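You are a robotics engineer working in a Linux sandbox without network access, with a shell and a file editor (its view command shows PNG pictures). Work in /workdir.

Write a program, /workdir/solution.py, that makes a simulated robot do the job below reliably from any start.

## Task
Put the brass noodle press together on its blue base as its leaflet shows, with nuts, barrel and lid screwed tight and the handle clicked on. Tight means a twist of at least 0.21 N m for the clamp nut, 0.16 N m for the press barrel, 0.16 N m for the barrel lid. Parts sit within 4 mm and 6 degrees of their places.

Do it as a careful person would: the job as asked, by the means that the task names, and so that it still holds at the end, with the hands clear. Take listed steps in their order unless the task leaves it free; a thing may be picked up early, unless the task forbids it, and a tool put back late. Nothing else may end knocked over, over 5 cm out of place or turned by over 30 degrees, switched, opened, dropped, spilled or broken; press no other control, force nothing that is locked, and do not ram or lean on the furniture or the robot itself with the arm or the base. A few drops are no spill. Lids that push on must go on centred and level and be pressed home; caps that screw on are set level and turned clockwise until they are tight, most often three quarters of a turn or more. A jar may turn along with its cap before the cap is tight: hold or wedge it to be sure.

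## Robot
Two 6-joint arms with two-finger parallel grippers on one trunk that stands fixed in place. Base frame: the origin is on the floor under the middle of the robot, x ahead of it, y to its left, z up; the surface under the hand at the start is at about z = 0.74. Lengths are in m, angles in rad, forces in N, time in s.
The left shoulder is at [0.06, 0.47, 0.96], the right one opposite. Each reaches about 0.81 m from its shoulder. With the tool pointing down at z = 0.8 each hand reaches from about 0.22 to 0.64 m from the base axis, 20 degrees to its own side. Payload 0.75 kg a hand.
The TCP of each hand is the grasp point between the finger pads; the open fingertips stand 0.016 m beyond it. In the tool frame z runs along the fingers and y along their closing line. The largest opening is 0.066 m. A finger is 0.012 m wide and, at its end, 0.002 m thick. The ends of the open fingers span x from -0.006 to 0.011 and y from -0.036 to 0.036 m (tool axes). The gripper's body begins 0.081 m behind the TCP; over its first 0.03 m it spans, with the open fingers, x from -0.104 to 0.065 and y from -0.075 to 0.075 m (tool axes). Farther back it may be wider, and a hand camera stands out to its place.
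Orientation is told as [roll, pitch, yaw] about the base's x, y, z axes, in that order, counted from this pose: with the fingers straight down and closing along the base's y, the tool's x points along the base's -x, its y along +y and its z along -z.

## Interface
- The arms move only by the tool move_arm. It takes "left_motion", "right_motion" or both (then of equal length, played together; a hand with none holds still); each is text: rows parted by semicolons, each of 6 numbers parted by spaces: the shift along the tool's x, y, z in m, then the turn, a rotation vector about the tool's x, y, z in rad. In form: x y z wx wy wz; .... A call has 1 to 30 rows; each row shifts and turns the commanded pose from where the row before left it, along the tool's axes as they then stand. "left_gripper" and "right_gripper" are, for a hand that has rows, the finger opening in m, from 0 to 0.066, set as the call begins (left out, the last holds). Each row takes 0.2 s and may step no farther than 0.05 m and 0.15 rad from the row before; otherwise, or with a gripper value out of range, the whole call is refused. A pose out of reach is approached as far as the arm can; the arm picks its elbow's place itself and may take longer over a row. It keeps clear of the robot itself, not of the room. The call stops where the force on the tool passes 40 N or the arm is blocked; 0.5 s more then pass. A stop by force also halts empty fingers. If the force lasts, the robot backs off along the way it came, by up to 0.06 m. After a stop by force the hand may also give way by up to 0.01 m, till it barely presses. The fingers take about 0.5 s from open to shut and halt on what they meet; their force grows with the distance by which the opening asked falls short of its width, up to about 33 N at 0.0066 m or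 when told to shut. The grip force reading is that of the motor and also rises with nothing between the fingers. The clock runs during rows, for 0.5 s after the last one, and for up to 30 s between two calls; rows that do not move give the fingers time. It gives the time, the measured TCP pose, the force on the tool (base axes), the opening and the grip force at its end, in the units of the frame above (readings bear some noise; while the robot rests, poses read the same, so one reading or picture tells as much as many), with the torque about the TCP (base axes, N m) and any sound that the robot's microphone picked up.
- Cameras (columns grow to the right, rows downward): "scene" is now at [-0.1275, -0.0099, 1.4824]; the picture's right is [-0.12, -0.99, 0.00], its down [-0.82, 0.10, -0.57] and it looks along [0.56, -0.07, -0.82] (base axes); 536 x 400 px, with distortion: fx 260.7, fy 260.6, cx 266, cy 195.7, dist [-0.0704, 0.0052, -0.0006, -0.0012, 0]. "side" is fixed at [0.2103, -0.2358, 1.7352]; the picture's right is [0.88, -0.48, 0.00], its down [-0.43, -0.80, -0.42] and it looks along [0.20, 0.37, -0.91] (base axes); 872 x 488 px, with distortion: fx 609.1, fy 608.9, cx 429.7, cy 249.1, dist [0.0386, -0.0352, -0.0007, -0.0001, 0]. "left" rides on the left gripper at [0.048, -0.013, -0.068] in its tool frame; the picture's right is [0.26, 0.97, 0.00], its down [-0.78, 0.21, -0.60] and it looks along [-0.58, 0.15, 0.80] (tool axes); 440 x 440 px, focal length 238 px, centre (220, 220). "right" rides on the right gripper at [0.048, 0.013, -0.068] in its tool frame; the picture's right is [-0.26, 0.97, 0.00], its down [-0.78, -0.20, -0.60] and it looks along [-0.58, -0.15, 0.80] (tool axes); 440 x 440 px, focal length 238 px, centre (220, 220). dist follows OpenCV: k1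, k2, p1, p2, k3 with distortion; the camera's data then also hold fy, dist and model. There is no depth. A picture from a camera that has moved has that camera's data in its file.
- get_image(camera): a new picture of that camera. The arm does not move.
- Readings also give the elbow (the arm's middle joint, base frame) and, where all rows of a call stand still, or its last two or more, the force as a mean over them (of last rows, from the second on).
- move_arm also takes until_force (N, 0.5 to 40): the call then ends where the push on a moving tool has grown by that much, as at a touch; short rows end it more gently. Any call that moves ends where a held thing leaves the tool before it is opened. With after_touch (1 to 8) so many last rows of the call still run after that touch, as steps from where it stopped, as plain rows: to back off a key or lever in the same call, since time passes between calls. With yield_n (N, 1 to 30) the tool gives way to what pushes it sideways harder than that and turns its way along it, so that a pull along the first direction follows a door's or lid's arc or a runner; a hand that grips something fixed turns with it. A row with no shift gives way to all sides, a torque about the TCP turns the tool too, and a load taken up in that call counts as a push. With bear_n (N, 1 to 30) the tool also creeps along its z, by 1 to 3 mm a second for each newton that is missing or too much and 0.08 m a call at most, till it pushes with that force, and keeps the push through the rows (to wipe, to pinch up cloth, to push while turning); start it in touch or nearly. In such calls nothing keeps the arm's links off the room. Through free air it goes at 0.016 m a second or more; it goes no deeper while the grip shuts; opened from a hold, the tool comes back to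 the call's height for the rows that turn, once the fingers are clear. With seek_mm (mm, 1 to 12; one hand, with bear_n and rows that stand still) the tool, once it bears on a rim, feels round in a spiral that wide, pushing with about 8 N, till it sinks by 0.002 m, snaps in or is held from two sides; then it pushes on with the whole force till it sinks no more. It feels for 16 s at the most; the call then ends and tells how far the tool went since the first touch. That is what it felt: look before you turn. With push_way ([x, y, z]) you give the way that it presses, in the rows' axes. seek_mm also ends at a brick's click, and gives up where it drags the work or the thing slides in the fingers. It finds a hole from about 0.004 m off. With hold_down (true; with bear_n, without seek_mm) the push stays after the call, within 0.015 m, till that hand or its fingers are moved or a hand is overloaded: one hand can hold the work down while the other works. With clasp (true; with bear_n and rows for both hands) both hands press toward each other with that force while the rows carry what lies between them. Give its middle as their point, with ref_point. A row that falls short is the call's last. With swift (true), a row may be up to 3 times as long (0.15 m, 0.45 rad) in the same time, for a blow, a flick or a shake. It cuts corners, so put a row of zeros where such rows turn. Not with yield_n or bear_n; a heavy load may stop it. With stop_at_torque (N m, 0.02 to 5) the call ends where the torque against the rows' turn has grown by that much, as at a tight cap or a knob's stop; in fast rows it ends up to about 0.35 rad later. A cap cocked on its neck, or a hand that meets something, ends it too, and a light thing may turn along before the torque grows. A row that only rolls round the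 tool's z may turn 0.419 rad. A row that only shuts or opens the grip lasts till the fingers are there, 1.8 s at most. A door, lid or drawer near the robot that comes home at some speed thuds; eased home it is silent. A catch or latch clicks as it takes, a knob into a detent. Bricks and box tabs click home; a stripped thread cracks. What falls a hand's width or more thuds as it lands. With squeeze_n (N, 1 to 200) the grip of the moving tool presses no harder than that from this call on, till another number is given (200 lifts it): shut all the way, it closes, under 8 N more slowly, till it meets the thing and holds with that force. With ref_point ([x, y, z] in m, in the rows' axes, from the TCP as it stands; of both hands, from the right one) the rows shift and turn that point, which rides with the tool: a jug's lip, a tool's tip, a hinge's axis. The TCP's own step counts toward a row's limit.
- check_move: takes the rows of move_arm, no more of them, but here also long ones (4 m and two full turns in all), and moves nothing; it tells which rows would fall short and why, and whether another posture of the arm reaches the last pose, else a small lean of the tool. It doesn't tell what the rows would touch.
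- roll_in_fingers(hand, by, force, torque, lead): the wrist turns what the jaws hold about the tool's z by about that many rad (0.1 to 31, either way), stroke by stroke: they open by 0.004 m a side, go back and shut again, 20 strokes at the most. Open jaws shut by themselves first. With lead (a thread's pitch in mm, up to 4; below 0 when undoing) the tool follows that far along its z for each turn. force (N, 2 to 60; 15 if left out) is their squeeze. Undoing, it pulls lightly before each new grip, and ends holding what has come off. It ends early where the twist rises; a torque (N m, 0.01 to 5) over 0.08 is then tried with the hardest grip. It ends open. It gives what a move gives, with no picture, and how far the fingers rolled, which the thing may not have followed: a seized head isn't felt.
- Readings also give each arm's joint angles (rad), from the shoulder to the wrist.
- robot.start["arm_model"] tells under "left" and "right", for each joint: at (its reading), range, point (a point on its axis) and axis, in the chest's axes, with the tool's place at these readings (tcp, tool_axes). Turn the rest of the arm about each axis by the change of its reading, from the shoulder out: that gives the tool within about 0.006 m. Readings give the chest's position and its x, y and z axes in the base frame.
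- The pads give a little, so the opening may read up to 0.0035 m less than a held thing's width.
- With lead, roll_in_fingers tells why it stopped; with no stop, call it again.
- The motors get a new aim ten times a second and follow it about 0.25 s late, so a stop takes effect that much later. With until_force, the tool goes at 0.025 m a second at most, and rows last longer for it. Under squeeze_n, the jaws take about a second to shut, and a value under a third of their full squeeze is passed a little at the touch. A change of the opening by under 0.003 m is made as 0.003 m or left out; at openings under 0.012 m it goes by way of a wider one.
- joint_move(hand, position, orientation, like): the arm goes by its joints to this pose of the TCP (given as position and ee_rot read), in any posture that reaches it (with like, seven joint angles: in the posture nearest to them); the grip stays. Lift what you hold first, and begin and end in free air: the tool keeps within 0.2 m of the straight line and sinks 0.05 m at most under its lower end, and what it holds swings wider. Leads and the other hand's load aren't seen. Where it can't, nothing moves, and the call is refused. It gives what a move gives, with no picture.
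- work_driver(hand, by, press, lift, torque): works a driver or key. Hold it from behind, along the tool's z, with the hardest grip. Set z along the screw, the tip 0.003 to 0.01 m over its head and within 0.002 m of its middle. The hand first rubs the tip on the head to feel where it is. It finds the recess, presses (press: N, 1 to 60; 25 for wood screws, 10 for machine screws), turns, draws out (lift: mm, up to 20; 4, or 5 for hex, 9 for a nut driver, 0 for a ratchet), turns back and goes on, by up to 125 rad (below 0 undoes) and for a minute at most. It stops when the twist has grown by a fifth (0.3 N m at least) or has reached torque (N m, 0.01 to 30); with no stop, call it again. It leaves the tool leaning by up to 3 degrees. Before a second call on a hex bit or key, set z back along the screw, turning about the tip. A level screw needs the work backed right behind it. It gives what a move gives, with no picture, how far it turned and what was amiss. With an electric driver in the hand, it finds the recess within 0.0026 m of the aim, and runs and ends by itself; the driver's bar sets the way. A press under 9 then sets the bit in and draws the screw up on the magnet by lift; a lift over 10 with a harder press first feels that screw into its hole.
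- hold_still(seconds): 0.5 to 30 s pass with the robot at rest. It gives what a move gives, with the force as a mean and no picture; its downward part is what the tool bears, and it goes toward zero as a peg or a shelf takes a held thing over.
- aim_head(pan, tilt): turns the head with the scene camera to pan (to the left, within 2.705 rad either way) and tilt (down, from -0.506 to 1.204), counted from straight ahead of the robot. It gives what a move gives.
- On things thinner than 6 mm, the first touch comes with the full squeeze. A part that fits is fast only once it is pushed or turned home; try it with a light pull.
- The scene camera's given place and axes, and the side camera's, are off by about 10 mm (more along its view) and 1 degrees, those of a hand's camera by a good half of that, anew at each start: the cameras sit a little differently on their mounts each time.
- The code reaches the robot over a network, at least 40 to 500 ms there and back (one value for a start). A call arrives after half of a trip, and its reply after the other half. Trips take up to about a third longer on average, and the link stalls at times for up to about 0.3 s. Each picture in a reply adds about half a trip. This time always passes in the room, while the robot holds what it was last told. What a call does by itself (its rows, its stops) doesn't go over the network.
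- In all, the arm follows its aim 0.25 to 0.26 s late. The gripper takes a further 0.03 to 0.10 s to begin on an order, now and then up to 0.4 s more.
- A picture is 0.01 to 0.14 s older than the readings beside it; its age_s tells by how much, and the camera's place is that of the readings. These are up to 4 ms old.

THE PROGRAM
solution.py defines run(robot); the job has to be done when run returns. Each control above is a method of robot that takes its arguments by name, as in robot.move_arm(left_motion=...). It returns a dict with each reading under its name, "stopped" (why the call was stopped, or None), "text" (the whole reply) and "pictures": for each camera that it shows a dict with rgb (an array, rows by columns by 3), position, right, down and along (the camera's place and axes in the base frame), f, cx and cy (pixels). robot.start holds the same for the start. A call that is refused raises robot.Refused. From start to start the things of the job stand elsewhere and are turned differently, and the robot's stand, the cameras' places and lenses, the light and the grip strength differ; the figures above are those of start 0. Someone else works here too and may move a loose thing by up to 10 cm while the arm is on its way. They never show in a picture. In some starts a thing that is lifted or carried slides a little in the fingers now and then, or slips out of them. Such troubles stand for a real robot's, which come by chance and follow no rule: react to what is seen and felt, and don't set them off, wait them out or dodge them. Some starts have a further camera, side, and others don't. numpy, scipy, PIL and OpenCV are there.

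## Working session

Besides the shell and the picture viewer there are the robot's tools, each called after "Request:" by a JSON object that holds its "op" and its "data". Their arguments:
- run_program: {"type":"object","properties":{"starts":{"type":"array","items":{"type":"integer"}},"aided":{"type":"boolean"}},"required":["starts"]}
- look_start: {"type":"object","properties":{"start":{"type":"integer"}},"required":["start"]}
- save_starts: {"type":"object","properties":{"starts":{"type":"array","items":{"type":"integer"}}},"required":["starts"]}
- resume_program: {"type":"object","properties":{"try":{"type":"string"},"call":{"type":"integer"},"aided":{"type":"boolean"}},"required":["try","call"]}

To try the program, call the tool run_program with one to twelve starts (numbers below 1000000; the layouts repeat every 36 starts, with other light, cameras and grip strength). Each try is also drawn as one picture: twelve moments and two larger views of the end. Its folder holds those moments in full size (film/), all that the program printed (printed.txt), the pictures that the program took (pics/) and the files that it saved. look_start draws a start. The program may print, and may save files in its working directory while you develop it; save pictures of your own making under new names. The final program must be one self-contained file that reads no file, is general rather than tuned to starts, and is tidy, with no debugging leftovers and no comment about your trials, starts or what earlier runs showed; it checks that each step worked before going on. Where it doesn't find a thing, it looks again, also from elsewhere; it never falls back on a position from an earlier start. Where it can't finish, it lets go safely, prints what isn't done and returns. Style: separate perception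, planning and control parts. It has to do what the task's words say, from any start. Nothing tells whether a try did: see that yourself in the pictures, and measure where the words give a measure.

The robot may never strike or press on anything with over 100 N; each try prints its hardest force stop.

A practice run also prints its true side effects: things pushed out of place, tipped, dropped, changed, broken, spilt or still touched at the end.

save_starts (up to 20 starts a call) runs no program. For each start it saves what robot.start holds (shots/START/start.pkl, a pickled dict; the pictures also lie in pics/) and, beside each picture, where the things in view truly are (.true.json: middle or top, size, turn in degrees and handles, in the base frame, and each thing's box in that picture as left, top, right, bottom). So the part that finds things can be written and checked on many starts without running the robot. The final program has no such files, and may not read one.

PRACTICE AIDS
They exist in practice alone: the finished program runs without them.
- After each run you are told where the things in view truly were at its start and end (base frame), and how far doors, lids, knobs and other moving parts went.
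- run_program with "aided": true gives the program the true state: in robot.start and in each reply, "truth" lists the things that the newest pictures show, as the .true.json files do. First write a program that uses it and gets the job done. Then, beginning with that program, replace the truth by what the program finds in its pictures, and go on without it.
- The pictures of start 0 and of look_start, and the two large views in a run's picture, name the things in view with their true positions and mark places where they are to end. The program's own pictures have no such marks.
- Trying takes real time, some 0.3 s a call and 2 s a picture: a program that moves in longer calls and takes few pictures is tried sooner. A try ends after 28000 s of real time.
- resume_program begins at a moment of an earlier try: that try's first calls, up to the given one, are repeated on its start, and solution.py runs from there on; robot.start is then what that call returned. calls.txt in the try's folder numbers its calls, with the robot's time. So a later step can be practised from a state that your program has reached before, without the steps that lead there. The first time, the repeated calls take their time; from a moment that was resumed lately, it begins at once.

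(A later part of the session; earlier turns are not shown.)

```bash
cd /workdir; cat src/c_w_find.py
```

```text
# ======================================================================================
# Perception: finding things whose place is not known
# ======================================================================================

PARTS = ("base", "dish", "bridge", "nut 1", "nut 2", "die", "barrel", "plunger", "lid", "handle")
LOOK_ALIKES = ("spreader", "cap", "knob")
BYSTANDERS = ("leaflet", "stand") + LOOK_ALIKES
IN_HAND_SPREAD = np.r_[1.5 * DEG, 2.5 * DEG, 1.5 * DEG, 1.2 * MM, 0.5 * MM, 1.2 * MM]
SEATED_SPREAD = np.r_[[1.5 * DEG] * 3, [1.2 * MM] * 3]
FALL_LEVELS = np.r_[0, 9, 15, 19.5, 27:88:6, 94, 101, 109, 117] * MM
LEANING_ODDS = 0.88


def has_tint(rgb, tint):
    """Which colours are of a tint; glare passes for brass too."""
    red, green, blue = np.moveaxis(np.log(rgb.astype(float) + 6), -1, 0)
    warm, yellow, glare = red - green, green - blue, rgb[..., 1] > 243
    return {"grey": (np.abs(warm) < 0.12) & (np.abs(yellow) < 0.15),
            "brass": (yellow > 0.11) & (yellow > 1.85 * warm) | glare,
            "wood": (warm > 0.08) & (yellow > warm * 0.8) & (yellow < 0.45),
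            "blue": (warm < -0.06) & (yellow < -0.05),
            "cool": (warm < 0.05) & (yellow < 0.03),
            "red": (warm > 0.3) & (yellow < 0.2)}[tint]


def blue_plate(view):
    """The pose of the patch of blue on the table that is as large as the press's base, or None."""
    step = 3 * MM
    axes = np.arange(0.15, 0.85, step), np.arange(-0.55, 0.55, step), [TABLE + 0.015]
    grid = np.stack(np.meshgrid(*axes), -1)[:, :, 0]
    uv = view.project(grid)
    blue = (has_tint(sample(view.rgb, uv), "blue") & view.sees(uv)).astype(np.uint8)
    blue = cv2.morphologyEx(cv2.morphologyEx(blue, cv2.MORPH_CLOSE, np.ones((5, 5))), cv2.MORPH_OPEN, np.ones((3, 3)))
    count, labels, stats, _ = cv2.connectedComponentsWithStats(blue)
    misfit = np.abs(np.log(stats[1:, cv2.CC_STAT_AREA] * step ** 2 / (0.2 * 0.123)))
    if count < 2 or misfit.min() > 0.6:
        return None
    (x, y), (a, b), angle = cv2.minAreaRect((grid[labels == 1 + misfit.argmin()][:, :2] / MM).astype(np.float32))
    return pose(rot_z((angle + (90 if a < b else 0)) * DEG), (x * MM, y * MM, TABLE))


class Sweep:
    """The level edges that several views show, laid onto a grid over the table."""
    STEP = 2 * MM

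    def __init__(self, views, low, high):
        self.views, self.levels = views, {}
        axes = [np.arange(a, b, self.STEP) for a, b in zip(low, high)]
        self.grid = np.stack(np.meshgrid(*axes, [TABLE], indexing="ij"), -1)[:, :, 0].astype(np.float32)

    def level(self, height):
        """Per cell at this height, edge strength as a complex number whose angle is twice the edge's."""
        if height not in self.levels:
            total, weights = np.zeros(self.grid.shape[:2], np.complex64), np.full(self.grid.shape[:2], 0.5)
            for view in self.views:
                uv = view.project(self.grid + UP * height)
                near = view.sees(uv) & (np.linalg.norm(self.grid - view.camera[:3, 3], axis=-1) < 0.55)
                (ux, vx), (uy, vy) = (np.gradient(uv, axis=i)[near].T for i in (0, 1))
                a, b, c = sample(view.soft_tensor, uv[near]).T
                xx, yy = a * ux * ux + b * ux * vx + c * vx * vx, a * uy * uy + b * uy * vy + c * vy * vy
                xy = 2 * a * ux * uy + b * (ux * vy + uy * vx) + 2 * c * vx * vy
                weight = np.minimum(np.abs(ux * vy - uy * vx), 5)
                total[near] += weight * (yy - xx - 1j * xy) / (xx + yy + 1e-12) * (a + c) / (a + c + EDGE_LEVEL ** 2)
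                weights[near] += weight
            self.levels[height] = total / weights
        return self.levels[height]

    def scores(self, shape, T):
        """For each cell, how well the level edges of a shape at T, shifted there, are borne out."""
        eye = apply(inverse(T), shape.middle(T) + 0.5 * UP)
        edges = shape.edges(eye)
        edges = moved_edges(T, edges[~shape.hides(edges[:, :3], eye)])
        edges = edges[np.abs(unit(edges[:, 3:6])[:, 2]) < 0.4]
        edges = edges[::1 + len(edges) // 70]
        tangents = edges[:, 3] + 1j * edges[:, 4]
        shares = edges[:, 6] * np.abs(tangents)
        factors = np.complex64(shares / shares.sum() * np.exp(-2j * np.angle(tangents)))
        score = np.zeros(self.grid.shape[:2], np.complex64)
        for factor, point in zip(factors, edges[:, :3]):
            cell = np.round(point[:2] / self.STEP).astype(int)
            here, there = (tuple(slice(max(0, d), max(0, n + min(0, d))) for d, n in zip(sign * cell, score.shape))
                           for sign in (-1, 1))
            score[here] += factor * self.level(round(point[2] / (3 * MM)) * 3 * MM)[there]
        return score.real

    def candidates(self, shape, rest, yaws, count):
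        """The likeliest poses of a shape that rests on the table as given, turned by any of `yaws`."""
        poses = [pose(rot_z(yaw)) @ rest for yaw in yaws]
        best, which = np.full(self.grid.shape[:2], -1.0), np.zeros(self.grid.shape[:2], int)
        for i, T in enumerate(poses):
            score = self.scores(shape, T)
            which[score > best] = i
            best = np.maximum(best, score)
        peaks = np.argwhere((best == cv2.dilate(best, np.ones((13, 13)))) & (best > 0.12))
        peaks = peaks[np.argsort(-best[tuple(peaks.T)])[:count]]
        return [shifted(poses[which[i, j]], self.grid[i, j]) for i, j in peaks]


def resting_ways(kind, fallen=False):
    """The ways in which a thing may have been put down, or have `fallen`: its pose and the turns to try."""
    shape = SHAPES[kind]
    if kind == "leaflet":
        return [(np.eye(4), np.arange(-120, -59, 1.5) * DEG)]
    ways = [(np.eye(4), np.arange(0, shape.period, 5 * MM / shape.radius) if shape.period else [0.0])]
    if kind in ON_SIDE and (fallen or shape.height > 0.05):
        step = max(5 * DEG, 4 * MM / max(shape.radius, shape.height / 2))
        ways.append((ON_SIDE[kind], np.arange(0, 2 * np.pi, step)))
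    if kind in ON_TOP and fallen:
        ways.append((ON_TOP[kind], [0.0]))
    return ways


def turn_within(shape, T, reach):
    """The turn about the upright that shifts a shape's outline by about `reach`; none where it would not show."""
    return reach / max(shape.radius, shape.height) if shape.period or attitude(T) == LYING else 0.0


def apart(shape, offers, differ=lambda A, B: False):
    """Offers of (score, pose), the best first, without those that lie close to a better one and do not differ from it."""
    kept = []
    for score, T in sorted(offers, key=lambda offer: -offer[0]):
        if all(norm(shape.middle(T) - shape.middle(better)) > 0.025 or differ(T, better) for _, better in kept):
            kept.append((score, T))
    return kept


class Finder:
    """Finds things in views, and follows the parts from picture to picture."""

    def __init__(self, world):
        self.world = world

    def parts(self):
        return [t for t in self.world.known() if t.name in PARTS]

    def colours(self, view, shape, T, skip):
        """The colours at the points of a shape's patch; where its top is in view, at the visible ones only."""
        eye = apply(inverse(T), view.camera[:3, 3])
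        points = apply(T, shape.patch[~shape.hides(shape.patch, eye)] if eye[2] > shape.height else shape.patch)
        uv = view.project(points[~self.world.hidden(view, points, skip)])
        return sample(view.rgb, uv[view.sees(uv)])

    def tint_share(self, views, shape, T, skip):
        counts = [(has_tint(c, shape.tint).sum(), len(c)) for c in (self.colours(v, shape, T, skip) for v in views)]
        right, seen = np.array([1 / norm(v.camera[:3, 3] - T[:3, 3]) ** 2 for v in views]) @ counts
        return right / (seen + 1e-6)

    def leeway(self, shape, T):
        """The gap from a shape at T to the nearest known thing; it is negative where they overlap."""
        def gap(a, A, b, B):
            points = apply(inverse(B) @ A, np.vstack([a.fixed_edges[:, :3], a.patch, a.filling]))
            return np.min([s.distance(points) for s in b.solids])
        near = [(t.shape, t.pose()) for t in self.world.known()
                if norm(t.shape.middle(t.pose()) - shape.middle(T)) < t.shape.extent + shape.extent + 0.01]
        return min([0.01] + [min(gap(shape, T, *other), gap(*other, shape, T)) for other in near])

    def is_free(self, shape, T):
        return self.leeway(shape, T) > -0.9 * MM

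    def can_rest(self, shape, T):
        """Whether a shape at T about touches the table or a thing, and pierces none."""
        return -4 * MM < min(self.leeway(shape, T), shape.outline(T)[:, 2].min() - TABLE) < 5 * MM

    @staticmethod
    def best_views(views, shape, T, count=6):
        def worth(view):
            local = shape.outline(inverse(view.camera) @ T)
            return (view.sees(view.pixels(local)) / (local * local).sum(1)).mean()
        return [v for v in sorted(views, key=worth, reverse=True)[:count] if worth(v) > 0]

    def rate(self, views, shape, T, reach, skip=None):
        """Refines a likely pose; returns its score, from edges and tint, and the better pose."""
        views = self.best_views(views, shape, T)
        if not views:
            return 0.0, T
        score, T = self.world.search(views, shape, T, reach, turn_within(shape, T, min(reach, 0.012)), skip)
        return score * min(1.0, self.tint_share(views, shape, T, skip) / 0.7), T

    def offers(self, sweep, kind, shape):
        """Likely poses of a thing on the table, with their scores."""
        for rest, yaws in resting_ways(kind):
            for T in sweep.candidates(shape, rest, yaws, 5 if len(yaws) > 1 else 12):
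                if kind == "base" or self.is_free(shape, T):
                    yield self.rate(sweep.views, shape, T, 0.03 if kind == "leaflet" else 5 * MM)

    def find(self, things, views, low, high, least):
        """Gives places to the unknown things that the views show in a box on the table."""
        things = [t for t in things if not t.known]
        sweep = Sweep(views, low, high)
        offers = [(score, T, kind) for kind in sorted({t.kind for t in things})
                  for score, T in self.offers(sweep, kind, SHAPES[kind])]
        for score, T, kind in sorted(offers, key=lambda offer: 0.12 * (offer[2] in BYSTANDERS) - offer[0]):
            thing = next((t for t in things if t.kind == kind and not t.known), None)
            if thing and score > least and self.is_free(thing.shape, T):
                self.world.put(thing, T, on_table_spread(2.5 * MM, 2 * DEG))

    def find_on_table(self, things, views, low, high):
        """Takes the plain things first, and the faint ones once these have set the cameras right."""
        alike = [t for t in map(self.world.things.get, LOOK_ALIKES)
                 if not t.known or np.all((t.place[:2] > low) & (t.place[:2] < high))]
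        for least in (0.6, 0.45):
            for thing in alike:
                thing.local = None
            self.find(things + alike, views, low, high, least)
            self.world.refit(views, [t for t in self.parts() if not t.missed])

    def _flat_guesses(self, views, part, point, reach):
        """Poses near a point in which a part would rest flat on the table, or at some height on other things."""
        shape, sweep = part.shape, Sweep(views, point[:2] - reach - part.shape.extent, point[:2] + reach + part.shape.extent)
        for (rest, yaws), level in itertools.product(resting_ways(part.kind, fallen=True), FALL_LEVELS):
            poses = sweep.candidates(shape, raised(rest, level), yaws, 12)
            poses = (T for T in poses if np.abs(shape.middle(T) - point)[:2].max() < reach and self.can_rest(shape, T))
            yield from itertools.islice(poses, 2 if level else 8)

    def _leaning_guesses(self, views, shape, T):
        """The poses into which a shape settles when it is fitted to views from T, and from leans all round."""
        middle, views = shape.middle(T), self.best_views(views, shape, T, 4)
        leans = [rot_z(way)[0] * angle for angle in (0.2, 0.55) for way in np.arange(6) * np.pi / 3 + angle]
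        for lean in [np.zeros(3)] + leans:
            start = pose(rot(lean), middle) @ shifted(T, UP * norm(lean) * shape.radius / 2 - middle)
            fitted = self.world.fit_freely(views, shape, self.world.search(views, shape, start, 6 * MM)[1])
            if self.can_rest(shape, fitted):
                yield fitted

    def _rate_singly(self, views, shape, T):
        """The mean score of a pose in some views, each of which may be a little off."""
        views = self.best_views(views, shape, T)
        weights = [1 / norm(v.camera[:3, 3] - shape.middle(T)) ** 2 for v in views]
        return np.average([self.rate([v], shape, T, MM)[0] for v in views], weights=weights) if views else 0.0

    def guesses(self, views, part, point, reach, seated, least):
        """The poses of a fallen part near a point that score more than `least`: one for each place, the best first."""
        shape = part.shape
        views = [view.without(self.world.edges_of(view, self.world.known())) for view in views]
        seated = [T for T in seated if np.abs(shape.middle(T) - point)[:2].max() < reach]
        flat = [self.rate(views, shape, T, 4 * MM) for T in [*seated, *self._flat_guesses(views, part, point, reach)]]
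        offers = []
        for _, T in apart(shape, flat, lambda A, B: attitude(A) != attitude(B))[:4]:
            offers.append((self._rate_singly(views, shape, T), T))
            offers += [(LEANING_ODDS * self._rate_singly(views, shape, L), L) for L in self._leaning_guesses(views, shape, T)]
        return [T for score, T in apart(shape, offers) if score > least]

    def find_press(self, views):
        """Finds the base anew, with what is built on it, near where it was."""
        base = self.world["base"]
        last, on_it = base.pose(), [t for t in self.parts() if t.parent is base]
        base.local = None
        sweep = Sweep(views, last[:2, 3] - 0.24, last[:2, 3] + 0.24)
        press = base.shape.joined([(t.shape, t.local) for t in on_it])
        offers = [self.rate(views, press, last, 0.012), *self.offers(sweep, "base", press)]
        score, T = max(offers, key=lambda offer: offer[0])
        base.local = last
        if score > 0.4:
            self.world.put(base, spun(T, np.pi * (T[:3, 0] @ last[:3, 0] < 0)), on_table_spread(2.5 * MM, 2 * DEG))
            self.world.refit(views, [t for t in self.parts() if not t.missed])

    def outline_table(self, views, low, high):
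        """Notes how far the table reaches: over the wood that the views agree on, and under all things."""
        grid = Sweep(views, low, high).grid[::3, ::3]
        votes = np.zeros((2,) + grid.shape[:2])
        for view in views:
            uv = view.project(grid)
            seen = view.sees(uv) & (np.linalg.norm(grid - view.camera[:3, 3], axis=-1) < 0.55)
            votes += seen & has_tint(sample(view.rgb, uv), "wood"), seen
        wood = cv2.morphologyEx(np.uint8(votes[0] >= np.maximum(2, 0.8 * votes[1])), cv2.MORPH_OPEN, np.ones((5, 5)))
        feet = np.vstack([t.shape.outline(t.pose()) for t in self.parts()])
        self.world.table = cv2.convexHull(np.float32(np.vstack([grid[wood > 0], feet])[:, :2]))

    def align(self, view, thing, reach, turn):
        """Fits a camera whose pose may be far off to one thing; tells whether that worked."""
        _, T = self.world.search([view], thing.shape, thing.pose(), reach, turn, thing)
        return bool(self.world.update(view, [thing], [(thing, T)], 4 + 40 * reach, least=0.45))

    def _guess_in_hand(self, view, thing):
        """Where a held thing lies if it has slid or swung between the pads, else None."""
        frame = view.hand.pose() @ pose(rot_x(np.pi / 2), PINCH)
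        near, _ = self.world.search([view], thing.shape, thing.pose(), 1.5 * MM, 2 * DEG, thing, frame)
        reach = 0.013 + 0.12 * thing.shape.height
        far, T = self.world.search([view], thing.shape, thing.pose(), reach, 20 * DEG, thing, frame)
        return T if far > max(1.35 * near, 0.4) else None

    def _catch_camera(self, view, things):
        """Shifts a hand's estimate if its picture shows all that stands still displaced alike."""
        edges = self.world.edges_of(view, things)
        edges = edges[view.sees(view.project(edges[:, :3]))]
        if len(edges) < 30:
            return
        step = 2 * np.percentile(np.linalg.norm(edges[:, :3] - view.camera[:3, 3], axis=1), 25) / view.focal
        edges = edges[::1 + len(edges) // 200]

        def best(count):
            steps = np.arange(-count, count + 1) * step
            shifts = np.stack(np.meshgrid(steps, steps, steps[count % 3::3]), -1).reshape(-1, 3) @ view.camera[:3, :3].T
            found, possible = view.support(edges, shifts)
            score = found / (0.5 * (possible + possible.max()) + 20)
            return score.max(), shifts[score.argmax()]

        near, _ = best(1)
        if near < 0.45:
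            far, shift = best(min(int(0.009 / step) + 1, 16))
            if far > max(0.45, 1.3 * near):
                self.world.shift_hand(view, -shift)

    def follow(self, view):
        """Updates the parts from a picture, and marks those that aren't where they were."""
        world, parts, base = self.world, self.parts(), self.world["base"]
        world.loosen(base, on_table_spread(0.15 * MM, 0.05 * DEG))
        for thing in parts:
            if thing.parent is view.hand:
                world.loosen(thing, IN_HAND_SPREAD / 2)
                T = self._guess_in_hand(view, thing)
                if T is not None:
                    world.put(thing, T, IN_HAND_SPREAD * 1.5, view.hand)
        gone = [t for t in parts if t.missed or self.is_absent(view, t)]
        self._catch_camera(view, [t for t in parts if t not in gone and not t.held])
        matched = world.update(view, [t for t in parts if t not in gone])

        def unseen(things, length):
            near = [t for t in things if norm(t.place - view.camera[:3, 3]) < 0.3]
            return sum(t.seen for t in near) > length and not any(t in matched for t in things)

        base.missed |= base in gone or unseen([base] + [t for t in parts if t.parent is base], 500)
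        for thing in parts:
            loose = thing.parent is None and thing is not base and not thing.fallen
            if loose and (thing in gone or unseen([thing], 150)):
                thing.missed = not self.confirm(view, thing, thing.pose(), on_table_spread(2 * MM, 2 * DEG))

    def is_absent(self, view, thing):
        """Whether the bare table shows where a thing is thought to be."""
        colours = self.colours(view, thing.shape, thing.pose(), thing)
        return (len(colours) > 12 and norm(thing.place - view.camera[:3, 3]) < 0.35
                and has_tint(colours, thing.shape.tint).mean() < 0.15 and has_tint(colours, "wood").mean() > 0.5)

    def confirm(self, view, thing, T, spread, parent=None, reach=0.012):
        """Looks for a thing close to T; if it is there, its estimate starts anew from the picture."""
        score, T = self.world.search([view], thing.shape, T, reach, turn_within(thing.shape, T, reach), thing)
        tints = has_tint(self.colours(view, thing.shape, T, thing), thing.shape.tint)
        if score < (0.55 if len(tints) > 8 and tints.mean() < 0.4 else 0.4):
            return False
        self.world.put(thing, T, spread, parent)
        self.world.update(view, [t for t in self.parts() if not t.missed], spread=2.0)
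        return thing.match > 0.3

    def find_seated(self, views, part, upright, leaning):
        """Looks for a part on the press, near the best of some poses; leaning ones must fit clearly better."""
        views = self.best_views(views, part.shape, upright[0])

        def best(poses):
            offers = [self.world.search(views, part.shape, T, 4 * MM, 0, part) for T in poses]
            return max(offers, key=lambda offer: offer[0])

        if not views:
            return False
        score, T = best(upright)
        if score < 0.55:
            score, T = max((1.2 * score, T), best(leaning), key=lambda offer: offer[0])
        return any(self.confirm(view, part, T, SEATED_SPREAD, self.world["base"], 4 * MM) for view in views)
```

```bash
cd /workdir; cat src/d_plan.py
```

```text
# ======================================================================================
# Planning: grasps, strokes and paths that are in reach and clear of things
# ======================================================================================

WRIST_REACH = 0.603
SPIN_STEP = 10 * DEG
TILTS = np.arange(-45, 48, 7.5) * DEG
APPROACH = 0.035
EASY = 5.0
SNUG, LOOSE = (2.8 * MM, 4 * DEG, 2.5 * MM), (7 * MM, 15 * DEG, 6 * MM)
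BEAM_CORNER, BEAM_ROOM = np.array([0.159, 0.825]), 0.029


class Seat:
    """Where a part belongs on the base, by the heights of its underside in mm.

    It comes to rest at `rests` and is screwed or pressed from there to `home`. Over `clear` it is free
    of the press. On its way down it passes `gates`: each a height and the part whose middle it has
    to meet there. It sinks the last `drop` by itself. `play` is how far aside, aslant and above its
    seat it may seem to sit.
    """

    def __init__(self, home, rests, gates, x=0.0, pitch=0.0, drop=0.0, clear=0.0, play=LOOSE):
        self.home, self.rests, self.x, self.pitch, self.drop = np.array([home, rests, x, pitch, drop]) * MM
        self.gates = [(height * MM, guide) for height, guide in gates]
        self.clear = max(clear * MM, self.gates[0][0])
        self.clicks, self.play = home < rests and not pitch, play


SEATS = {
    "dish": Seat(17, 17, [(21, "base")], drop=2.5, play=SNUG),
    "bridge": Seat(85, 85, [(109, "base")], drop=4, play=SNUG),
    "nut 1": Seat(95, 104, [(109, "base")], x=-POST_X, pitch=1.25),
    "nut 2": Seat(95, 104, [(109, "base")], x=POST_X, pitch=1.25),
    "die": Seat(95, 95, [(101.7, "bridge")], drop=2, play=SNUG),
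    "barrel": Seat(97, 101, [(111, "bridge")], pitch=2),
    "plunger": Seat(111, 111, [(192, "barrel")], drop=5),
    "lid": Seat(180, 184, [(225.5, "barrel"), (192, "barrel")], pitch=2, clear=237.5),
    "handle": Seat(225, 230.5, [(237.5, "lid")]),
}


class Grasp:
    """A tool pose in a thing's own frame; `tilt` leans the fingers about their closing line."""

    def __init__(self, width, opening, height, tilt, yaw=0.0, aside=0.0, floor=0.0, cost=0.0):
        R = rot_z(yaw) @ rot_y(-tilt) @ TOOL_DOWN
        tip_depth = -((finger_points(0, 1) - PINCH) @ R[2]).min()
        point = rot_z(yaw) @ (0, aside * MM, max(height * MM, floor * MM + tip_depth + 1.8 * MM))
        self.tool = pose(R, point - R @ PINCH)
        self.width, self.opening, self.cost = width * MM, opening * MM, cost
        self.body = gripper_points(self.opening)

    def at(self, tool):
        other = copy.copy(self)
        other.tool = tool
        return other

    def as_held(self, thing):
        """This grasp as it has turned out for a thing in the hand."""
        return self.at(inverse(thing.local))


# Width, finger opening and height of the grasp, in mm.
ROUND_GRASPS = {"nut": (29.5, 44, 8.5), "die": (40.8, 55, 12), "barrel": (44.4, 64, 76), "lid": (55.6, 66, 10)}


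def upright_grasps(kind):
    if kind == "dish":
        return [Grasp(2, 22, 14, t, aside=50.7 * s) for t in TILTS for s in (-1, 1)]
    if kind == "bridge":
        return ([Grasp(58, 66, 5, t) for t in TILTS]
                + [Grasp(50.6, 64, 13, t, yaw * DEG, floor=8.5, cost=1.5)
                   for t in TILTS[3:-2] for yaw in (-50, -25, 25, 50)])
    if kind == "handle":
        return [Grasp(28, 46, 17, t, yaw * DEG, cost=abs(yaw) / 50) for t in TILTS for yaw in (0, -25, 25)]
    if kind == "plunger":
        piston_unseen = np.interp(TILTS / DEG, (-30, -15, 22, 30, 45), (1, 0, 0, 1, 7))
        return [Grasp(10.8, 34, 100, t, cost=cost) for t, cost in zip(TILTS, piston_unseen)]
    return [Grasp(*ROUND_GRASPS[kind], t) for t in TILTS]


def turning_grasps(kind):
    """Grasps for a part that is not upright where it is taken, or where it is put down."""
    if kind in ("barrel", "plunger"):
        width, opening, heights = (44.4, 66, (48, 36, 60, 72)) if kind == "barrel" else (10.8, 30, (40, 60))
        return [Grasp(width, opening, h, t, floor=-np.inf, cost=abs(h - heights[0]) / 40)
                for h in heights for t in np.r_[-135:-40:9, 45:136:9] * DEG]
    if kind == "handle":
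        on_bar = [Grasp(15, 24, 0, t, floor=-np.inf) for t in TILTS[3:-3:3]]
        return [g.at(pose(rot_x(roll), (x, 0, 20 * MM)) @ g.tool)
                for g in on_bar for x in (-0.03, 0.03) for roll in np.r_[-105:-44:7.5, 45:106:7.5] * DEG]
    if kind in ROUND_GRASPS:
        grasps = [Grasp(*ROUND_GRASPS[kind], t * DEG, floor=0 if abs(t) < 55 else -np.inf) for t in np.r_[-90:91:7.5]]
        return grasps + [g.at(SHAPES[kind].upside_down @ g.tool) for g in grasps]
    return upright_grasps(kind)


@functools.cache
def grasps_for(kind, turning):
    return turning_grasps(kind) if turning else upright_grasps(kind)


def alike_poses(shape, T):
    """The poses in which a thing looks as it does at T; for an upright one they follow clockwise."""
    if attitude(T) == LYING and not shape.period:
        level = np.arctan2(-T[2, 1], -T[2, 0])
        return [spun(T, level + side + roll * DEG) for side in (0, np.pi) for roll in (0, -15, 15, -30, 30, -42, 42)]
    return [spun(T, -a) for a in np.arange(0, 2 * np.pi - 1e-6, shape.period or SPIN_STEP)]


class Stance:
    """A tool pose with its joints, how awkward it is, and how far it can turn a thing clockwise."""

    def __init__(self, tool=None, joints=None, cost=np.inf):
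        self.tool, self.joints, self.cost, self.stroke = tool, joints, cost, 0.0


class Place:
    """A pose of a thing that is approached from `rise` above, with the best stance for each way to hold it.

    `turns` is the number of quarter turns that would set the thing upright.
    """

    def __init__(self, planner, thing, T, rise=APPROACH, seat=None):
        self.planner, self.thing, self.T, self.rise, self.seat = planner, thing, T, rise, seat
        self.obstacles, self.itself = planner.obstacles(thing), [(thing.shape, inverse(T))]
        self.turns = {UPRIGHT: 0, LYING: 1, FLIPPED: 2}[attitude(T)]
        self.stance = functools.cache(self._best_stance)

    def _best_stance(self, hand, grasp):
        poses = alike_poses(self.thing.shape, self.T)
        ring = [self.planner.stance(hand, T @ grasp.tool, grasp.body, self) for T in poses]
        if self.seat and self.seat.pitch:
            for first, stance in enumerate(ring):
                for a, b in itertools.pairwise(ring[first:] + ring[:first]):
                    if max(a.cost, b.cost) == np.inf or np.abs(a.joints - b.joints).max() > 0.6:
                        break
                    stance.stroke += SPIN_STEP
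            for stance in ring:
                stance.cost = stance.cost / 2 + (150 * DEG / (stance.stroke + 25 * DEG)) ** 2
        return min(ring, key=lambda s: s.cost)


class Move:
    """One hand takes a thing at `start` with a grasp, and brings it to `goal`."""

    def __init__(self, cost, hand=None, grasp=None, start=None, goal=None):
        self.cost, self.hand, self.grasp, self.start, self.goal = cost, hand, grasp, start, goal


class Planner:
    def __init__(self, world):
        self.world = world
        self.imagined, self.failed = {}, []

    @contextlib.contextmanager
    def imagining(self, poses):
        """Plans as if things stood at these poses, or were gone where the pose is None."""
        before, self.imagined = self.imagined, self.imagined | poses
        try:
            yield
        finally:
            self.imagined = before

    def obstacles(self, skip=None):
        poses = {t: t.pose() for t in self.world.known()} | self.imagined
        return [(t.shape, inverse(T)) for t, T in poses.items() if T is not None and t is not skip]

    @staticmethod
    def gap(points, room, obstacles):
        least = np.inf
        for shape, back in obstacles:
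            local = apply(back, points)
            near = (np.hypot(local[:, 0], local[:, 1]) < shape.radius + 0.06) & (local[:, 2] < shape.height + 0.06)
            if near.any():
                least = min(least, (shape.distance(local[near]) - room[near]).min())
        return least

    def clearance(self, hand, joints, body, obstacles):
        """The least gap from the forearm and a `body` of points in tool axes to things, table and robot."""
        elbow, wrist, tool = arm_links(hand.name, joints)
        beam = np.linalg.norm(np.maximum(apply(tool, body[0])[:, ::2] - BEAM_CORNER, 0), axis=1).min() - BEAM_ROOM
        points = np.vstack([apply(hand.true_pose(joints), body[0]), np.linspace(wrist, elbow, 8)])
        room = np.r_[body[1], np.full(8, 0.035)]
        return min(beam, (points[:, 2] - TABLE - room).min(), self.gap(points, room, obstacles))

    @staticmethod
    def strain(hand, joints):
        """How near a posture is to the ends of the arm's reach and of its joints."""
        slack = WRIST_REACH - norm(arm_links(hand.name, joints)[1] - SHOULDER[hand.name])
        if slack < 0.005 or joints[2] > 2.55 or not within_limits(joints, 0.07):
            return np.inf
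        return (max(0, 0.03 - slack) / 0.018) ** 2 + (max(0, 0.65 - joints[4]) / 0.25) ** 2 + 0.1 * joints[3] ** 2

    def stance(self, hand, tool, body, place):
        """Rates a tool pose at a place."""
        wrist = tool[:3, 3] - HAND_LENGTH * tool[:3, 2]
        if norm(wrist - SHOULDER[hand.name]) > WRIST_REACH + 0.015 or apply(tool, body[0])[:, 2].min() < TABLE - MM:
            return Stance()
        low = hand.joints_to_reach(tool, rounds=1)
        if self.strain(hand, low) == np.inf:
            return Stance()
        high = hand.joints_to_reach(withdrawn(tool, place.rise), rounds=1)
        cost = max(self.strain(hand, low), self.strain(hand, high))
        if cost == np.inf or np.abs(high - low).max() > 0.6 + 6 * place.rise:
            return Stance()
        if min(self.clearance(hand, q, body, place.obstacles + place.itself) for q in (low, high)) <= 0:
            return Stance()
        gap = min(self.gap(apply(withdrawn(tool, by), body[0]), body[1], place.obstacles + place.itself)
                  for by in (0, place.rise / 2))
        cost += (angle_between(tool[:3, 2], -UP) / (32 * DEG)) ** 2 + 0.02 * low[5] ** 2
        cost += 1.5 * max(0, 1 - gap / 0.006) ** 2
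        for other, T in self.failed:
            off = twist_between(T, tool)
            cost += 1.5 * (other is hand) * max(0, 1 - norm(off[:3]) / (40 * DEG) - norm(off[3:]) / 0.08)
        return Stance(tool, low, cost)

    def viewpoint(self, hand, point, turn, distance):
        """Joint angles from which a hand's camera sees a point well clear of the fingers, or None."""
        bearing = heading(point - SHOULDER[hand.name])
        body, obstacles = gripper_points(OPEN), self.obstacles()
        for lean, back in sorted(itertools.product(range(6), range(4)), key=sum):
            R = rot_z(bearing) @ rot_y(-10 * DEG * lean) @ rot_z(MIRROR[hand.name] * turn) @ TOOL_DOWN
            joints = hand.joints_to_reach(pose(R, point - R @ (0.025 - 0.2 * distance, 0, distance + 0.04 * back)))
            if self.strain(hand, joints) < EASY and self.clearance(hand, joints, body, obstacles) > 0.025:
                return joints
        return None

    def seat_pose(self, name, height):
        return self.world["base"].pose() @ pose(p=(SEATS[name].x, 0, height))

    def centred_pose(self, name, height, guide=None):
        """A part's pose at a height over its seat, centred on a guide: that of its last gate if none is given."""
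        T, guide = self.seat_pose(name, height), self.world[guide or SEATS[name].gates[-1][1]]
        if guide.name != "base":
            T[:2, 3] = apply(guide.pose(), (0, 0, guide.shape.height))[:2]
        return T

    def seated_poses(self, name):
        """The poses in which a part may be found on its seat: first the upright ones, then those that lean."""
        seat = SEATS[name]
        heights = np.linspace(seat.rests, seat.home, 1 + int((seat.rests - seat.home) / (1.7 * MM)))
        leans = [pose(rot(rot_z(way)[0] * angle), UP * angle * 0.01)
                 for angle in (5 * DEG, 10 * DEG) for way in np.arange(8) * np.pi / 4]
        turns = np.arange(0, np.pi, 6 * DEG) if seat.clicks else [0.0]
        return ([spun(self.centred_pose(name, height), turn) for height in heights for turn in turns],
                [self.centred_pose(name, seat.rests) @ lean for lean in leans])

    def seat_place(self, part):
        seat = SEATS[part.name]
        return Place(self, part, self.seat_pose(part.name, seat.rests), seat.clear - seat.rests + 0.008, seat)

    def transfer(self, thing, start, goal, bound=np.inf):
        """The cheapest move of a thing between two places, if it costs less than `bound`."""
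        best = Move(bound)
        for hand in self.world.hands.values():
            for grasp in grasps_for(thing.kind, start.turns > 0 or goal.turns > 0):
                cost = grasp.cost + start.stance(hand, grasp).cost
                if cost < best.cost:
                    cost += goal.stance(hand, grasp).cost
                    if cost < best.cost:
                        best = Move(cost, hand, grasp, start, goal)
        return best if best.hand else Move(np.inf)

    def room_at(self, thing, T, obstacles):
        """The room round a thing that is put on the table at T; none if it comes near the table's edge."""
        points = thing.shape.outline(T)[::3]
        if any(cv2.pointPolygonTest(self.world.table, (float(x), float(y)), True) < 0.015 for x, y, _ in points):
            return 0.0
        points = np.vstack([points, apply(T, thing.shape.filling)])
        return min(self.gap(points, np.zeros(len(points)), obstacles), 0.05)

    def free_spots(self, thing, near, rests, count=30):
        """Poses on the table, spread apart, where a thing can rest as in one of `rests`; near and roomy ones first."""
        rated, spots, obstacles = [], [], self.obstacles(thing)
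        for x, y in itertools.product(near[0] + np.arange(-0.24, 0.25, 0.015), near[1] + np.arange(-0.3, 0.31, 0.015)):
            for rest in rests:
                T = shifted(rest, np.r_[np.array([x, y]) - thing.shape.middle(rest)[:2], TABLE])
                room = self.room_at(thing, T, obstacles)
                if room > 0.012:
                    rated.append((norm((x, y) - near[:2]) - 3 * room, T))
        for _, T in sorted(rated, key=lambda r: r[0]):
            if all(norm((T - other)[:3, 3]) > 0.035 or norm((T - other)[:3, :3]) > 0.1 for other in spots):
                spots.append(T)
                if len(spots) == count * len(rests):
                    break
        return spots

    @staticmethod
    def rest_like(thing, T):
        """How a thing rests on the table if it is put down much as it is turned at T."""
        rest = {LYING: ON_SIDE, FLIPPED: ON_TOP}.get(attitude(T), {}).get(thing.kind, np.eye(4))
        level_axis = 2 if attitude(rest) == LYING else 0
        return pose(rot_z(heading(T[:3, level_axis]) - heading(rest[:3, level_axis]))) @ rest

    def _first_move(self, part, stop_cost):
        """The first move on the cheapest way to a part's seat, with up to two stops on the table."""
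        here, seat = Place(self, part, part.pose()), self.seat_place(part)
        best = Move(np.inf) if here.turns else self.transfer(part, here, seat)
        total, enough = best.cost, (stop_cost + EASY) * (1 + here.turns)
        if total < enough or not self._can_take(part, here, np.inf):
            return best
        midway = np.array([0.5 * here.T[0, 3] + 0.15, 0.4 * (here.T[1, 3] + seat.T[1, 3])])
        yaws = [heading(midway - s[:2]) for s in SHOULDER.values()] + [heading(here.T[:3, 0])]
        for T in self.free_spots(part, midway, [pose(rot_z(yaw)) for yaw in (yaws if part.shape.period else [0.0])]):
            standing = Place(self, part, T)
            rest = stop_cost + self.transfer(part, standing, seat, total - stop_cost).cost
            if rest < total:
                first = self.transfer(part, here, standing, total - rest)
                ways = [(first.cost + rest, first)]
                for laid in self._laid_at(part, T) if here.turns and part.kind in ON_SIDE else []:
                    first = self.transfer(part, here, laid, total - rest - stop_cost)
                    if first.hand:
                        second = self.transfer(part, laid, standing, total - rest - stop_cost - first.cost)
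                        ways.append((first.cost + stop_cost + second.cost + rest, first))
                total, best = min(ways + [(total, best)], key=lambda way: way[0])
            if total < enough:
                break
        return best

    def _laid_at(self, part, spot):
        """Places at a spot where a part lies with its top towards a shoulder; a flat one also square to that."""
        asides = (0,) if part.shape.height > 0.05 else (0, np.pi / 2, -np.pi / 2)
        for shoulder, aside in itertools.product(SHOULDER.values(), asides):
            T = pose(rot_z(heading(shoulder - spot[:3, 3]) + aside)) @ ON_SIDE[part.kind]
            T = shifted(T, spot[:3, 3] - part.shape.middle(T) * (1, 1, 0))
            if self.room_at(part, T, self.obstacles(part)) > 0.012:
                yield Place(self, part, T)

    def _can_take(self, part, place, bound):
        return any(place.stance(hand, grasp).cost < bound
                   for grasp in grasps_for(part.kind, place.turns > 0) for hand in self.world.hands.values())

    def _stays_in_reach(self, part, T):
        """Whether a part at T can be taken once the press is built up as far as it will be by then."""
        earlier = itertools.takewhile(lambda name: name != part.name, SEATS)
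        with self.imagining({self.world[name]: self.seat_pose(name, SEATS[name].home) for name in earlier}):
            return self._can_take(part, Place(self, part, T), 1.5 * EASY)

    def _moves_aside(self, part):
        here = Place(self, part, part.pose())
        if self._can_take(part, here, np.inf):
            for T in self.free_spots(part, part.place - (0.08, 0, 0), [self.rest_like(part, here.T)], 50):
                move = self.transfer(part, here, Place(self, part, T), 2 * EASY)
                if move.hand and self._stays_in_reach(part, T):
                    yield move

    def next_move(self, part, stop_cost):
        """The next move towards seating a part; it shifts another part if that is in the way or will be shut in."""
        later = [self.world[name] for name in list(SEATS)[list(SEATS).index(part.name) + 1:]]
        later = [t for t in later if t.known and t.parent is None]
        for other in later:
            if not self._stays_in_reach(other, other.pose()):
                for move in self._moves_aside(other):
                    return move
        move = self._first_move(part, stop_cost)
        if move.hand:
            return move
        for other in sorted(later, key=lambda t: min(norm(t.place - part.place), norm(t.place[:2] - (0.35, 0))))[:4]:
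            with self.imagining({other: None}):
                helps = self._first_move(part, 4 * EASY).hand
            for move in itertools.islice(self._moves_aside(other), 12) if helps else []:
                with self.imagining({other: move.goal.T}):
                    if self._first_move(part, 4 * EASY).hand:
                        return move
        return Move(np.inf)

    def way_down(self, thing, hand, grasp):
        """A free place on the table where a hand can leave the thing that it holds."""
        T = thing.pose()

        def cost(place):
            return (place.stance(hand, grasp).cost + 4 * norm((place.T - T)[:2, 3])
                    - 30 * self.room_at(thing, place.T, place.obstacles))

        spots = self.free_spots(thing, T[:3, 3], [self.rest_like(thing, T)], 60)
        best = min((Place(self, thing, spot) for spot in spots), key=cost, default=None)
        if best is None or cost(best) == np.inf:
            raise Trouble("there is no room to put down the %s" % thing.name)
        return best

    def hold_in_place(self, part, turn=0.0):
        """The best way to take hold of a part that is turned so on its seat, all the way home."""
        seat = SEATS[part.name]
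        T = spun(self.seat_pose(part.name, seat.home), turn)
        place = Place(self, part, T, seat.rests - seat.home + 0.012, seat)
        moves = [Move(grasp.cost + place.stance(hand, grasp).cost, hand, grasp, place)
                 for hand in self.world.hands.values() for grasp in grasps_for(part.kind, False)]
        best = min(moves, key=lambda move: move.cost)
        if best.cost == np.inf:
            raise Trouble("no hand can get at the %s" % part.name)
        return best

    @staticmethod
    def joint_path(waypoints):
        path = []
        for a, b in zip(waypoints, waypoints[1:]):
            count = int(np.abs((b - a) * (4.5, 4, 3, 1.1, 1.4, 1)).max() / 0.14) + 1
            path += list(np.linspace(a, b, count + 1)[1:]) + [b]
        return path[:-1]

    def detours(self, hand, ends, lowest):
        """Ways between two postures by their via points: low ones first, then those drawn in to the shoulder."""
        start, goal = (forward(hand.name, q)[2, 3] for q in ends)
        heights = np.arange(max(lowest, min(start, goal)), TABLE + 0.45, 0.035)
        for inward, height in itertools.product((0, 0.1, 0.2), heights if len(heights) else [min(start, goal)]):
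            for second in sorted({height, max(height, goal + 0.035)}):
                vias = [self.displaced(hand, q, UP * max(0, rise))
                        for q, rise in zip(ends, (height - start, second - goal)) if rise > 0 or inward]
                if inward:
                    vias[1:1] = [self.displaced(hand, q, -inward * rot_z(MIRROR[hand.name] * q[0])[:, 0]) for q in vias]
                yield vias

    def route(self, hand, goal, body, obstacles, lowest, room=0.02):
        """Joint angles from the present posture to `goal`, as low as keeps clear of things, but over `lowest`."""
        ends, best = [hand.joints, goal], (-np.inf, None)
        end_gaps = [(self.clearance(hand, q, body, obstacles), forward(hand.name, q)[:3, 3]) for q in ends]
        floor = min([0] + [gap for gap, _ in end_gaps])
        for vias in self.detours(hand, ends, lowest):
            path, spare = self.joint_path([ends[0]] + vias + [goal]), np.inf
            for q in path:
                tip = forward(hand.name, q)[:3, 3]
                needed = min([room] + [gap - 0.001 + 0.15 * norm(tip - end) for gap, end in end_gaps])
                spare = min(spare, self.clearance(hand, q, body, obstacles) - max(needed, floor))
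                if spare < best[0]:
                    break
            if spare >= 0:
                return path
            best = max(best, (spare, path), key=lambda b: b[0])
        if best[0] < -0.5 * room:
            raise Trouble("no clear way for the %s hand" % hand.name)
        return best[1]

    @staticmethod
    def displaced(hand, joints, by):
        """Joint angles that shift the tool, as nearly as the arm can."""
        q = joints_for(hand.name, shifted(forward(hand.name, joints), by))
        if q[2] < 0.55:
            q[1] -= (0.55 - q[2]) / 2
            q[2] = 0.55
        if np.abs(q - joints)[3:].max() > 1.0:
            q[3:] = joints[3:]
        return np.clip(q, JOINT_LOW + 0.05, JOINT_HIGH - 0.05)
```

```bash
cd /workdir; cat src/e_control.py src/g_job.py
```

```text
# ======================================================================================
# Control: the robot's calls, and arms that make up for sag and friction
# ======================================================================================

JOINT_STIFFNESS = np.array([43.0, 265.0, 227.0, 10.4, 37.0, 10.4])
SAG_PER_LEVER = 0.045
ROWS_PER_CALL = 30


def friction(q):
    """How far each joint's command must lead it before it moves."""
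    shoulder, elbow = np.abs(gravity_levers(q))
    return np.array([0.0045, 0.002 + 0.024 * shoulder, 0.003 + 0.018 * elbow, 0.002, 0.002, 0.006])


def rows_text(rows):
    return "; ".join(" ".join("%.5f" % v for v in row) for row in rows)


class Link:
    """Calls the robot and keeps the hand models' readings up to date."""

    def __init__(self, robot, world):
        self.robot, self.world, self.reply = robot, world, robot.start
        self.snapped = False

    def call(self, name, **arguments):
        try:
            self.reply = getattr(self.robot, name)(**arguments)
        except self.robot.Refused as refusal:
            raise Trouble("%s was refused: %s" % (name, refusal))
        self.snapped |= "snap" in str(self.reply.get("heard", ""))
        for hand, model in self.world.hands.items():
            model.joints = joints_for(hand, read_pose(self.reply, hand))
            model.opening = self.reply[hand + "_width"]
        return self.reply

    def stopped_by(self, words):
        return words in (self.reply["stopped"] or "")

    def picture(self, camera):
        return self.robot.get_image(camera=camera)["pictures"][camera]


class Arm:
    """Moves one hand to true poses. `command` follows the robot's own aim, as joint angles."""

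    def __init__(self, name, link):
        self.name, self.link, self.model = name, link, link.world.hands[name]
        self.forget_command()

    @property
    def joints(self):
        return self.model.joints

    @property
    def opening(self):
        return self.model.opening

    def pose(self):
        return self.model.pose()

    def _rest(self, q):
        """The command under which the arm would hang at q with no friction at work."""
        aim = q + self.bias
        aim[1:3] -= SAG_PER_LEVER * np.array(gravity_levers(q))
        return aim

    def forget_command(self):
        self.bias, self.doubt = np.zeros(6), 3.0
        self.command = self._rest(self.joints)

    def send(self, commands, grip=None, **options):
        """Plays joint commands as rows; returns False if the robot ended them early."""
        if grip is not None:
            options[self.name + "_gripper"] = float(np.clip(grip, 0, OPEN))
        rows, aims = [], []
        at = forward(self.name, self.command)
        for q in commands:
            goal = forward(self.name, q)
            twist = twist_between(at, goal)
            count = int(max(norm(twist[:3]) / 0.145, norm(twist[3:]) / 0.048)) + 1
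            for _ in range(count):
                rows.append(np.r_[twist[3:] @ at[:3, :3], twist[:3] @ at[:3, :3]] / count)
                at = nudged(at, twist / count)
                aims.append(at)
        for first in range(0, len(rows), ROWS_PER_CALL):
            batch = slice(first, first + ROWS_PER_CALL)
            reply = self.link.call("move_arm", **{self.name + "_motion": rows_text(rows[batch])}, **options)
            self.command = joints_for(self.name, aims[batch][-1])
            if reply["stopped"] or "out of reach" in reply["text"]:
                self.forget_command()
                return False
        return True

    def follow(self, path, free=True, **options):
        """Takes the joints along a path, leading each by its friction; learns the sag if the way is free."""
        before = last = self.joints
        lead, commands = np.zeros(6), []
        for q in path:
            lead = np.clip(0.5 * lead + (q - last) / 0.0012, -1, 1)
            commands.append(self._rest(q) + lead * friction(q))
            last = q
        if not self.send(commands, **options):
            return False
        if free and not self.bears():
            self._learn_sag(before, lead)
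        return True

    def _learn_sag(self, before, lead):
        """Takes in where the arm has come to rest: the more, the farther it has moved."""
        slack, band = self.command - self._rest(self.joints), friction(self.joints)
        moved = (np.abs(self.joints - before) > 0.002) & (np.abs(lead) > 0.99)
        self.doubt += 0.12 + (norm(self.joints - before) / 0.25) ** 2
        gain = min(0.7, self.doubt / (self.doubt + 1))
        self.bias += gain * (slack - np.where(moved, lead * band, np.clip(slack, -band, band)))
        self.doubt = min(self.doubt * (1 - gain), 0.7)

    def move(self, T, step=0.03, **options):
        path = straight_path(self.name, self.joints, self.model.joints_to_reach(T), step)
        return self.follow(path, **options)

    def settle(self, T, within, point, tries):
        """Corrects until a point of the tool is at its place, asking a little less each time."""
        for attempt in range(tries):
            now = self.pose()
            miss = (apply(now, point) - apply(T, point)) * (1, 1, 0.7)
            if max(norm(miss), 0.07 * norm(twist_between(now, T)[:3])) < within * (1 + 0.35 * attempt) or self.bears():
                break
            self.follow([self.model.joints_to_reach(T)])

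    def bears(self):
        """Whether the tool presses down harder than friction can account for."""
        return self.link.reply[self.name + "_contact_force"][2] > 9

    def load_offset(self, force):
        """How far the command must lead the joints for the tool to push with this force."""
        here = forward(self.name, self.joints)[:3, 3]
        levers = np.array([forward(self.name, self.joints + d)[:3, 3] - here for d in np.eye(6) * 1e-4]) / 1e-4
        return levers @ force / JOINT_STIFFNESS

    def relax(self):
        """Stops pushing on whatever the tool touches."""
        self.send([self._rest(self.joints)])

    def push(self, tools, force, **options):
        """Follows tool poses in touch with something, pushing down with about `force`."""
        offset = self.load_offset(-UP * force)
        return self.follow([self.model.joints_to_reach(T) + offset for T in tools], free=False, **options)

    def grip(self, opening):
        self.send([self.command] * 3, grip=opening)
        return self.opening

    def twist(self):
        """The torque with which the tool turns clockwise about the upright."""
        return self.link.reply[self.name + "_torque"][2]

    def look(self):
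        return self.link.world.view_from(self.model, self.link.picture(self.name))


# ======================================================================================
# The job
# ======================================================================================

# For each hand, the points to look at, as offsets from the base, each with the turns of the hand there.
SURVEY = {
    "left": [((0, 0), (0, 1.0, -1.0)), ((-0.13, 0.18), (-0.8, 0.6)), ((0.06, 0.2), (-0.9,))],
    "right": [((0, 0), (0, 1.0, -1.0)), ((0.1, -0.26), (-0.9, 0.5)), ((-0.15, -0.15), (0.8, -0.9)),
              ((-0.08, -0.38), (0,))],
}
SURVEY_BOX = np.array([(-0.35, -0.62), (0.35, 0.42)])
SEARCH = ((0, 0), (0.12, -0.3), (-0.12, -0.3), (-0.17, -0.05), (0.15, 0), (0.1, 0.22), (-0.14, 0.22))
TRIES_PER_PART = 12


class Job:
    def __init__(self, robot):
        self.world = World(robot.start, PARTS + BYSTANDERS)
        self.link, self.finder, self.planner = Link(robot, self.world), Finder(self.world), Planner(self.world)
        self.fitter = Fitter(self.link, self.finder, self.planner)
        self.base, self.done = self.world["base"], []

    def spot_base(self):
        for arm in self.fitter.arms.values():
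            self.fitter.park(arm)
        for pan, tilt in ((0, 0.85), (0.3, 0.75), (-0.3, 1.0)):
            self.link.call("aim_head", pan=pan, tilt=tilt)
            T = blue_plate(View(self.link.picture("scene")))
            if T is not None:
                self.world.put(self.base, T, on_table_spread(0.015, 3 * DEG))
                return
        raise Trouble("the blue base is not to be seen")

    def go_and_look(self, hand, point, turns, height=0.0, distance=0.22):
        """Takes a hand to each of some viewpoints over a point, and yields its arm there."""
        for turn in turns:
            joints = self.planner.viewpoint(hand, np.r_[point[:2], TABLE + height], turn, distance)
            if joints is not None:
                arm = self.fitter.use(hand)
                self.fitter.travel(arm, joints, OPEN)
                yield arm

    def survey(self):
        """Sets both hands' cameras right on the base, and finds what lies round it."""
        self.spot_base()
        views = []
        for name, ((_, turns), *others) in SURVEY.items():
            hand, aligned = self.world.hands[name], 0
            pictures = [self.link.picture(name) for _ in self.go_and_look(hand, self.base.place, turns[::-1])]
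            if not pictures or self.world.calibrate_mount(hand, pictures) < 0.6:
                raise Trouble("the %s camera does not find its fingers" % name)
            for arm in self.go_and_look(hand, self.base.place, turns):
                view = arm.look()
                if self.finder.align(view, self.base, *((0.015, 3 * DEG) if aligned else (0.055, 9 * DEG))):
                    views, aligned = views + [view], aligned + 1
            if aligned < 2:
                raise Trouble("the %s camera does not find the base" % name)
            for offset, turns in others:
                views += [self.fitter.look(arm) for arm in self.go_and_look(hand, self.base.place[:2] + offset, turns)]
        middle = self.base.place[:2]
        self.finder.find([self.world["leaflet"]], views, middle + (0.12, -0.3), middle + (0.45, 0.3), 0.3)
        self.finder.find_on_table([self.world[n] for n in PARTS + ("stand",)], views, *middle + SURVEY_BOX)
        self.finder.outline_table(views, *middle + SURVEY_BOX)

    def missing(self):
        return [t for t in map(self.world.things.get, PARTS) if not t.known or t.missed]

    def nearer_hand(self, point):
        return min(self.world.hands.values(), key=lambda h: norm(SHOULDER[h.name][:2] - point[:2]))

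    def views_round(self, point, turns, **where):
        return [self.fitter.look(arm) for arm in self.go_and_look(self.nearer_hand(point), point, turns, **where)]

    def review_press(self):
        """Takes fresh looks at the press, which a hand may have pushed; returns the views."""
        self.world.loosen(self.base, on_table_spread(3 * MM, 2 * DEG))
        hand, views = self.nearer_hand(self.base.place), []
        height = 0.12 if self.fitter.is_seated(self.world["lid"]) else 0.05
        for arm in self.go_and_look(hand, self.base.place, (-0.7, 0.7), height):
            views.append(arm.look())
            self.finder.align(views[-1], self.base, 8 * MM, 3 * DEG)
            self.finder.follow(views[-1])
        return views

    def find_missing(self):
        """Looks for lost parts: round where they were, then all over the table."""
        for shift in (0, -0.08):
            if self.base.missed:
                self.finder.find_press(self.views_round(self.base.place + (shift, 0, 0), (0, 1.1, -1.1)))
        if self.base.missed:
            raise Trouble("the base is not to be found")
        last_seen = {part: part.shape.middle(part.pose()) for part in self.missing() if part.known}
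        for part in last_seen:
            part.local = None
        for part, point in last_seen.items():
            self.search([part], point, (0, 1.1, -1.1))
        for offset in SEARCH:
            unknown = [part for part in self.missing() if not part.known]
            if unknown:
                self.search(unknown, self.base.place + np.r_[offset, 0], (0.6, -0.6))
        for part in self.missing():
            raise Trouble("the %s is not to be found" % part.name)

    def search(self, parts, point, turns):
        """Finds parts however they lie round a point: picks the likeliest places, and looks at these closely."""
        seated = {part: self.planner.seated_poses(part.name)[0] for part in parts if self.is_next(part)}
        with self.planner.imagining({part: poses[0] for part, poses in seated.items()}):
            views = self.views_round(point, turns)
        for part in parts:
            for T in self.finder.guesses(views, part, point, 0.22, seated.get(part, []), 0.3)[:3]:
                place = part.shape.middle(T)
                with self.planner.imagining({part: T}):
                    close = self.views_round(place, (0.9, -0.9), height=place[2] - TABLE, distance=0.08 + part.shape.extent)
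                sure = self.finder.guesses(close + views, part, place, 0.025, seated.get(part, []), 0.45)
                if sure:
                    self.fitter.place_found(part, sure[0], close + views)
                    break

    def is_next(self, part):
        return part.name == next(name for name in SEATS if name not in self.done)

    def seat(self, part):
        """Brings a part onto its seat, by way of the table where one grasp will not do."""
        fitter, seat = self.fitter, SEATS[part.name]
        for stops in range(8):
            self.find_missing()
            if fitter.is_seated(part):
                return
            move = self.planner.next_move(part, 2.5 + 1.5 * stops)
            if not move.hand:
                part.missed = True
                raise Trouble("no hand can bring the %s to its seat" % part.name)
            arm = fitter.pick(move)
            if not move.goal.seat:
                fitter.put_down(arm, move.goal)
                continue
            stance = fitter.insert(arm, move.goal)
            if seat.pitch:
                fitter.start_thread(arm, part, stance.stroke)
            else:
                if seat.clicks:
                    fitter.click_home(arm, part)
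                fitter.let_go(arm)
            fitter.inspect(arm, part)
        raise Trouble("the %s does not get to its seat" % part.name)

    def bring_in_line(self, part):
        """Sees to it that a seated part that clicks is home, and turned the way it belongs."""
        for attempt in range(7):
            views = self.review_press()
            self.fitter.check_seat(views, part)
            self.world.refit(views, self.finder.parts())
            if self.fitter.is_home(part) and abs(self.fitter.turn_of(part)) < (2.5 + 0.3 * attempt) * DEG:
                return
            self.fitter.adjust(part)
        raise Trouble("the %s does not come to its place" % part.name)

    def fit(self, part):
        seat = SEATS[part.name]
        self.seat(part)
        if seat.pitch:
            self.fitter.screw_home(part)
        elif seat.clicks:
            self.bring_in_line(part)
        self.fitter.pin(part, seat.home)
        self.done.append(part.name)

    def persist(self, step, tries):
        """Does a step, and after a trouble gets the hands clear and begins it again."""
        at_press = False
        for attempt in range(tries):
            try:
                if at_press:
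                    self.review_press()
                return step()
            except Trouble as trouble:
                if attempt == tries - 1:
                    raise
                print("Once more, since %s." % trouble)
                at_press = self.base.known and any(
                    norm((arm.pose()[:3, 3] - self.base.place)[:2]) < 0.1 for arm in self.fitter.arms.values())
                self.clear_hands()

    def clear_hands(self):
        for attempt in range(6):
            with contextlib.suppress(Trouble):
                return self.fitter.recover(last_resort=attempt > 3)

    def run(self):
        try:
            self.persist(self.survey, 3)
            for name in SEATS:
                self.persist(functools.partial(self.fit, self.world[name]), TRIES_PER_PART)
            print("The press is put together.")
        except Exception as trouble:
            print("Given up, since %s. Not done: %s." % (trouble, ", ".join(n for n in SEATS if n not in self.done)))
            self.clear_hands()
        for arm in self.fitter.arms.values():
            with contextlib.suppress(Trouble):
                self.fitter.park(arm)


def run(robot):
    Job(robot).run()
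```

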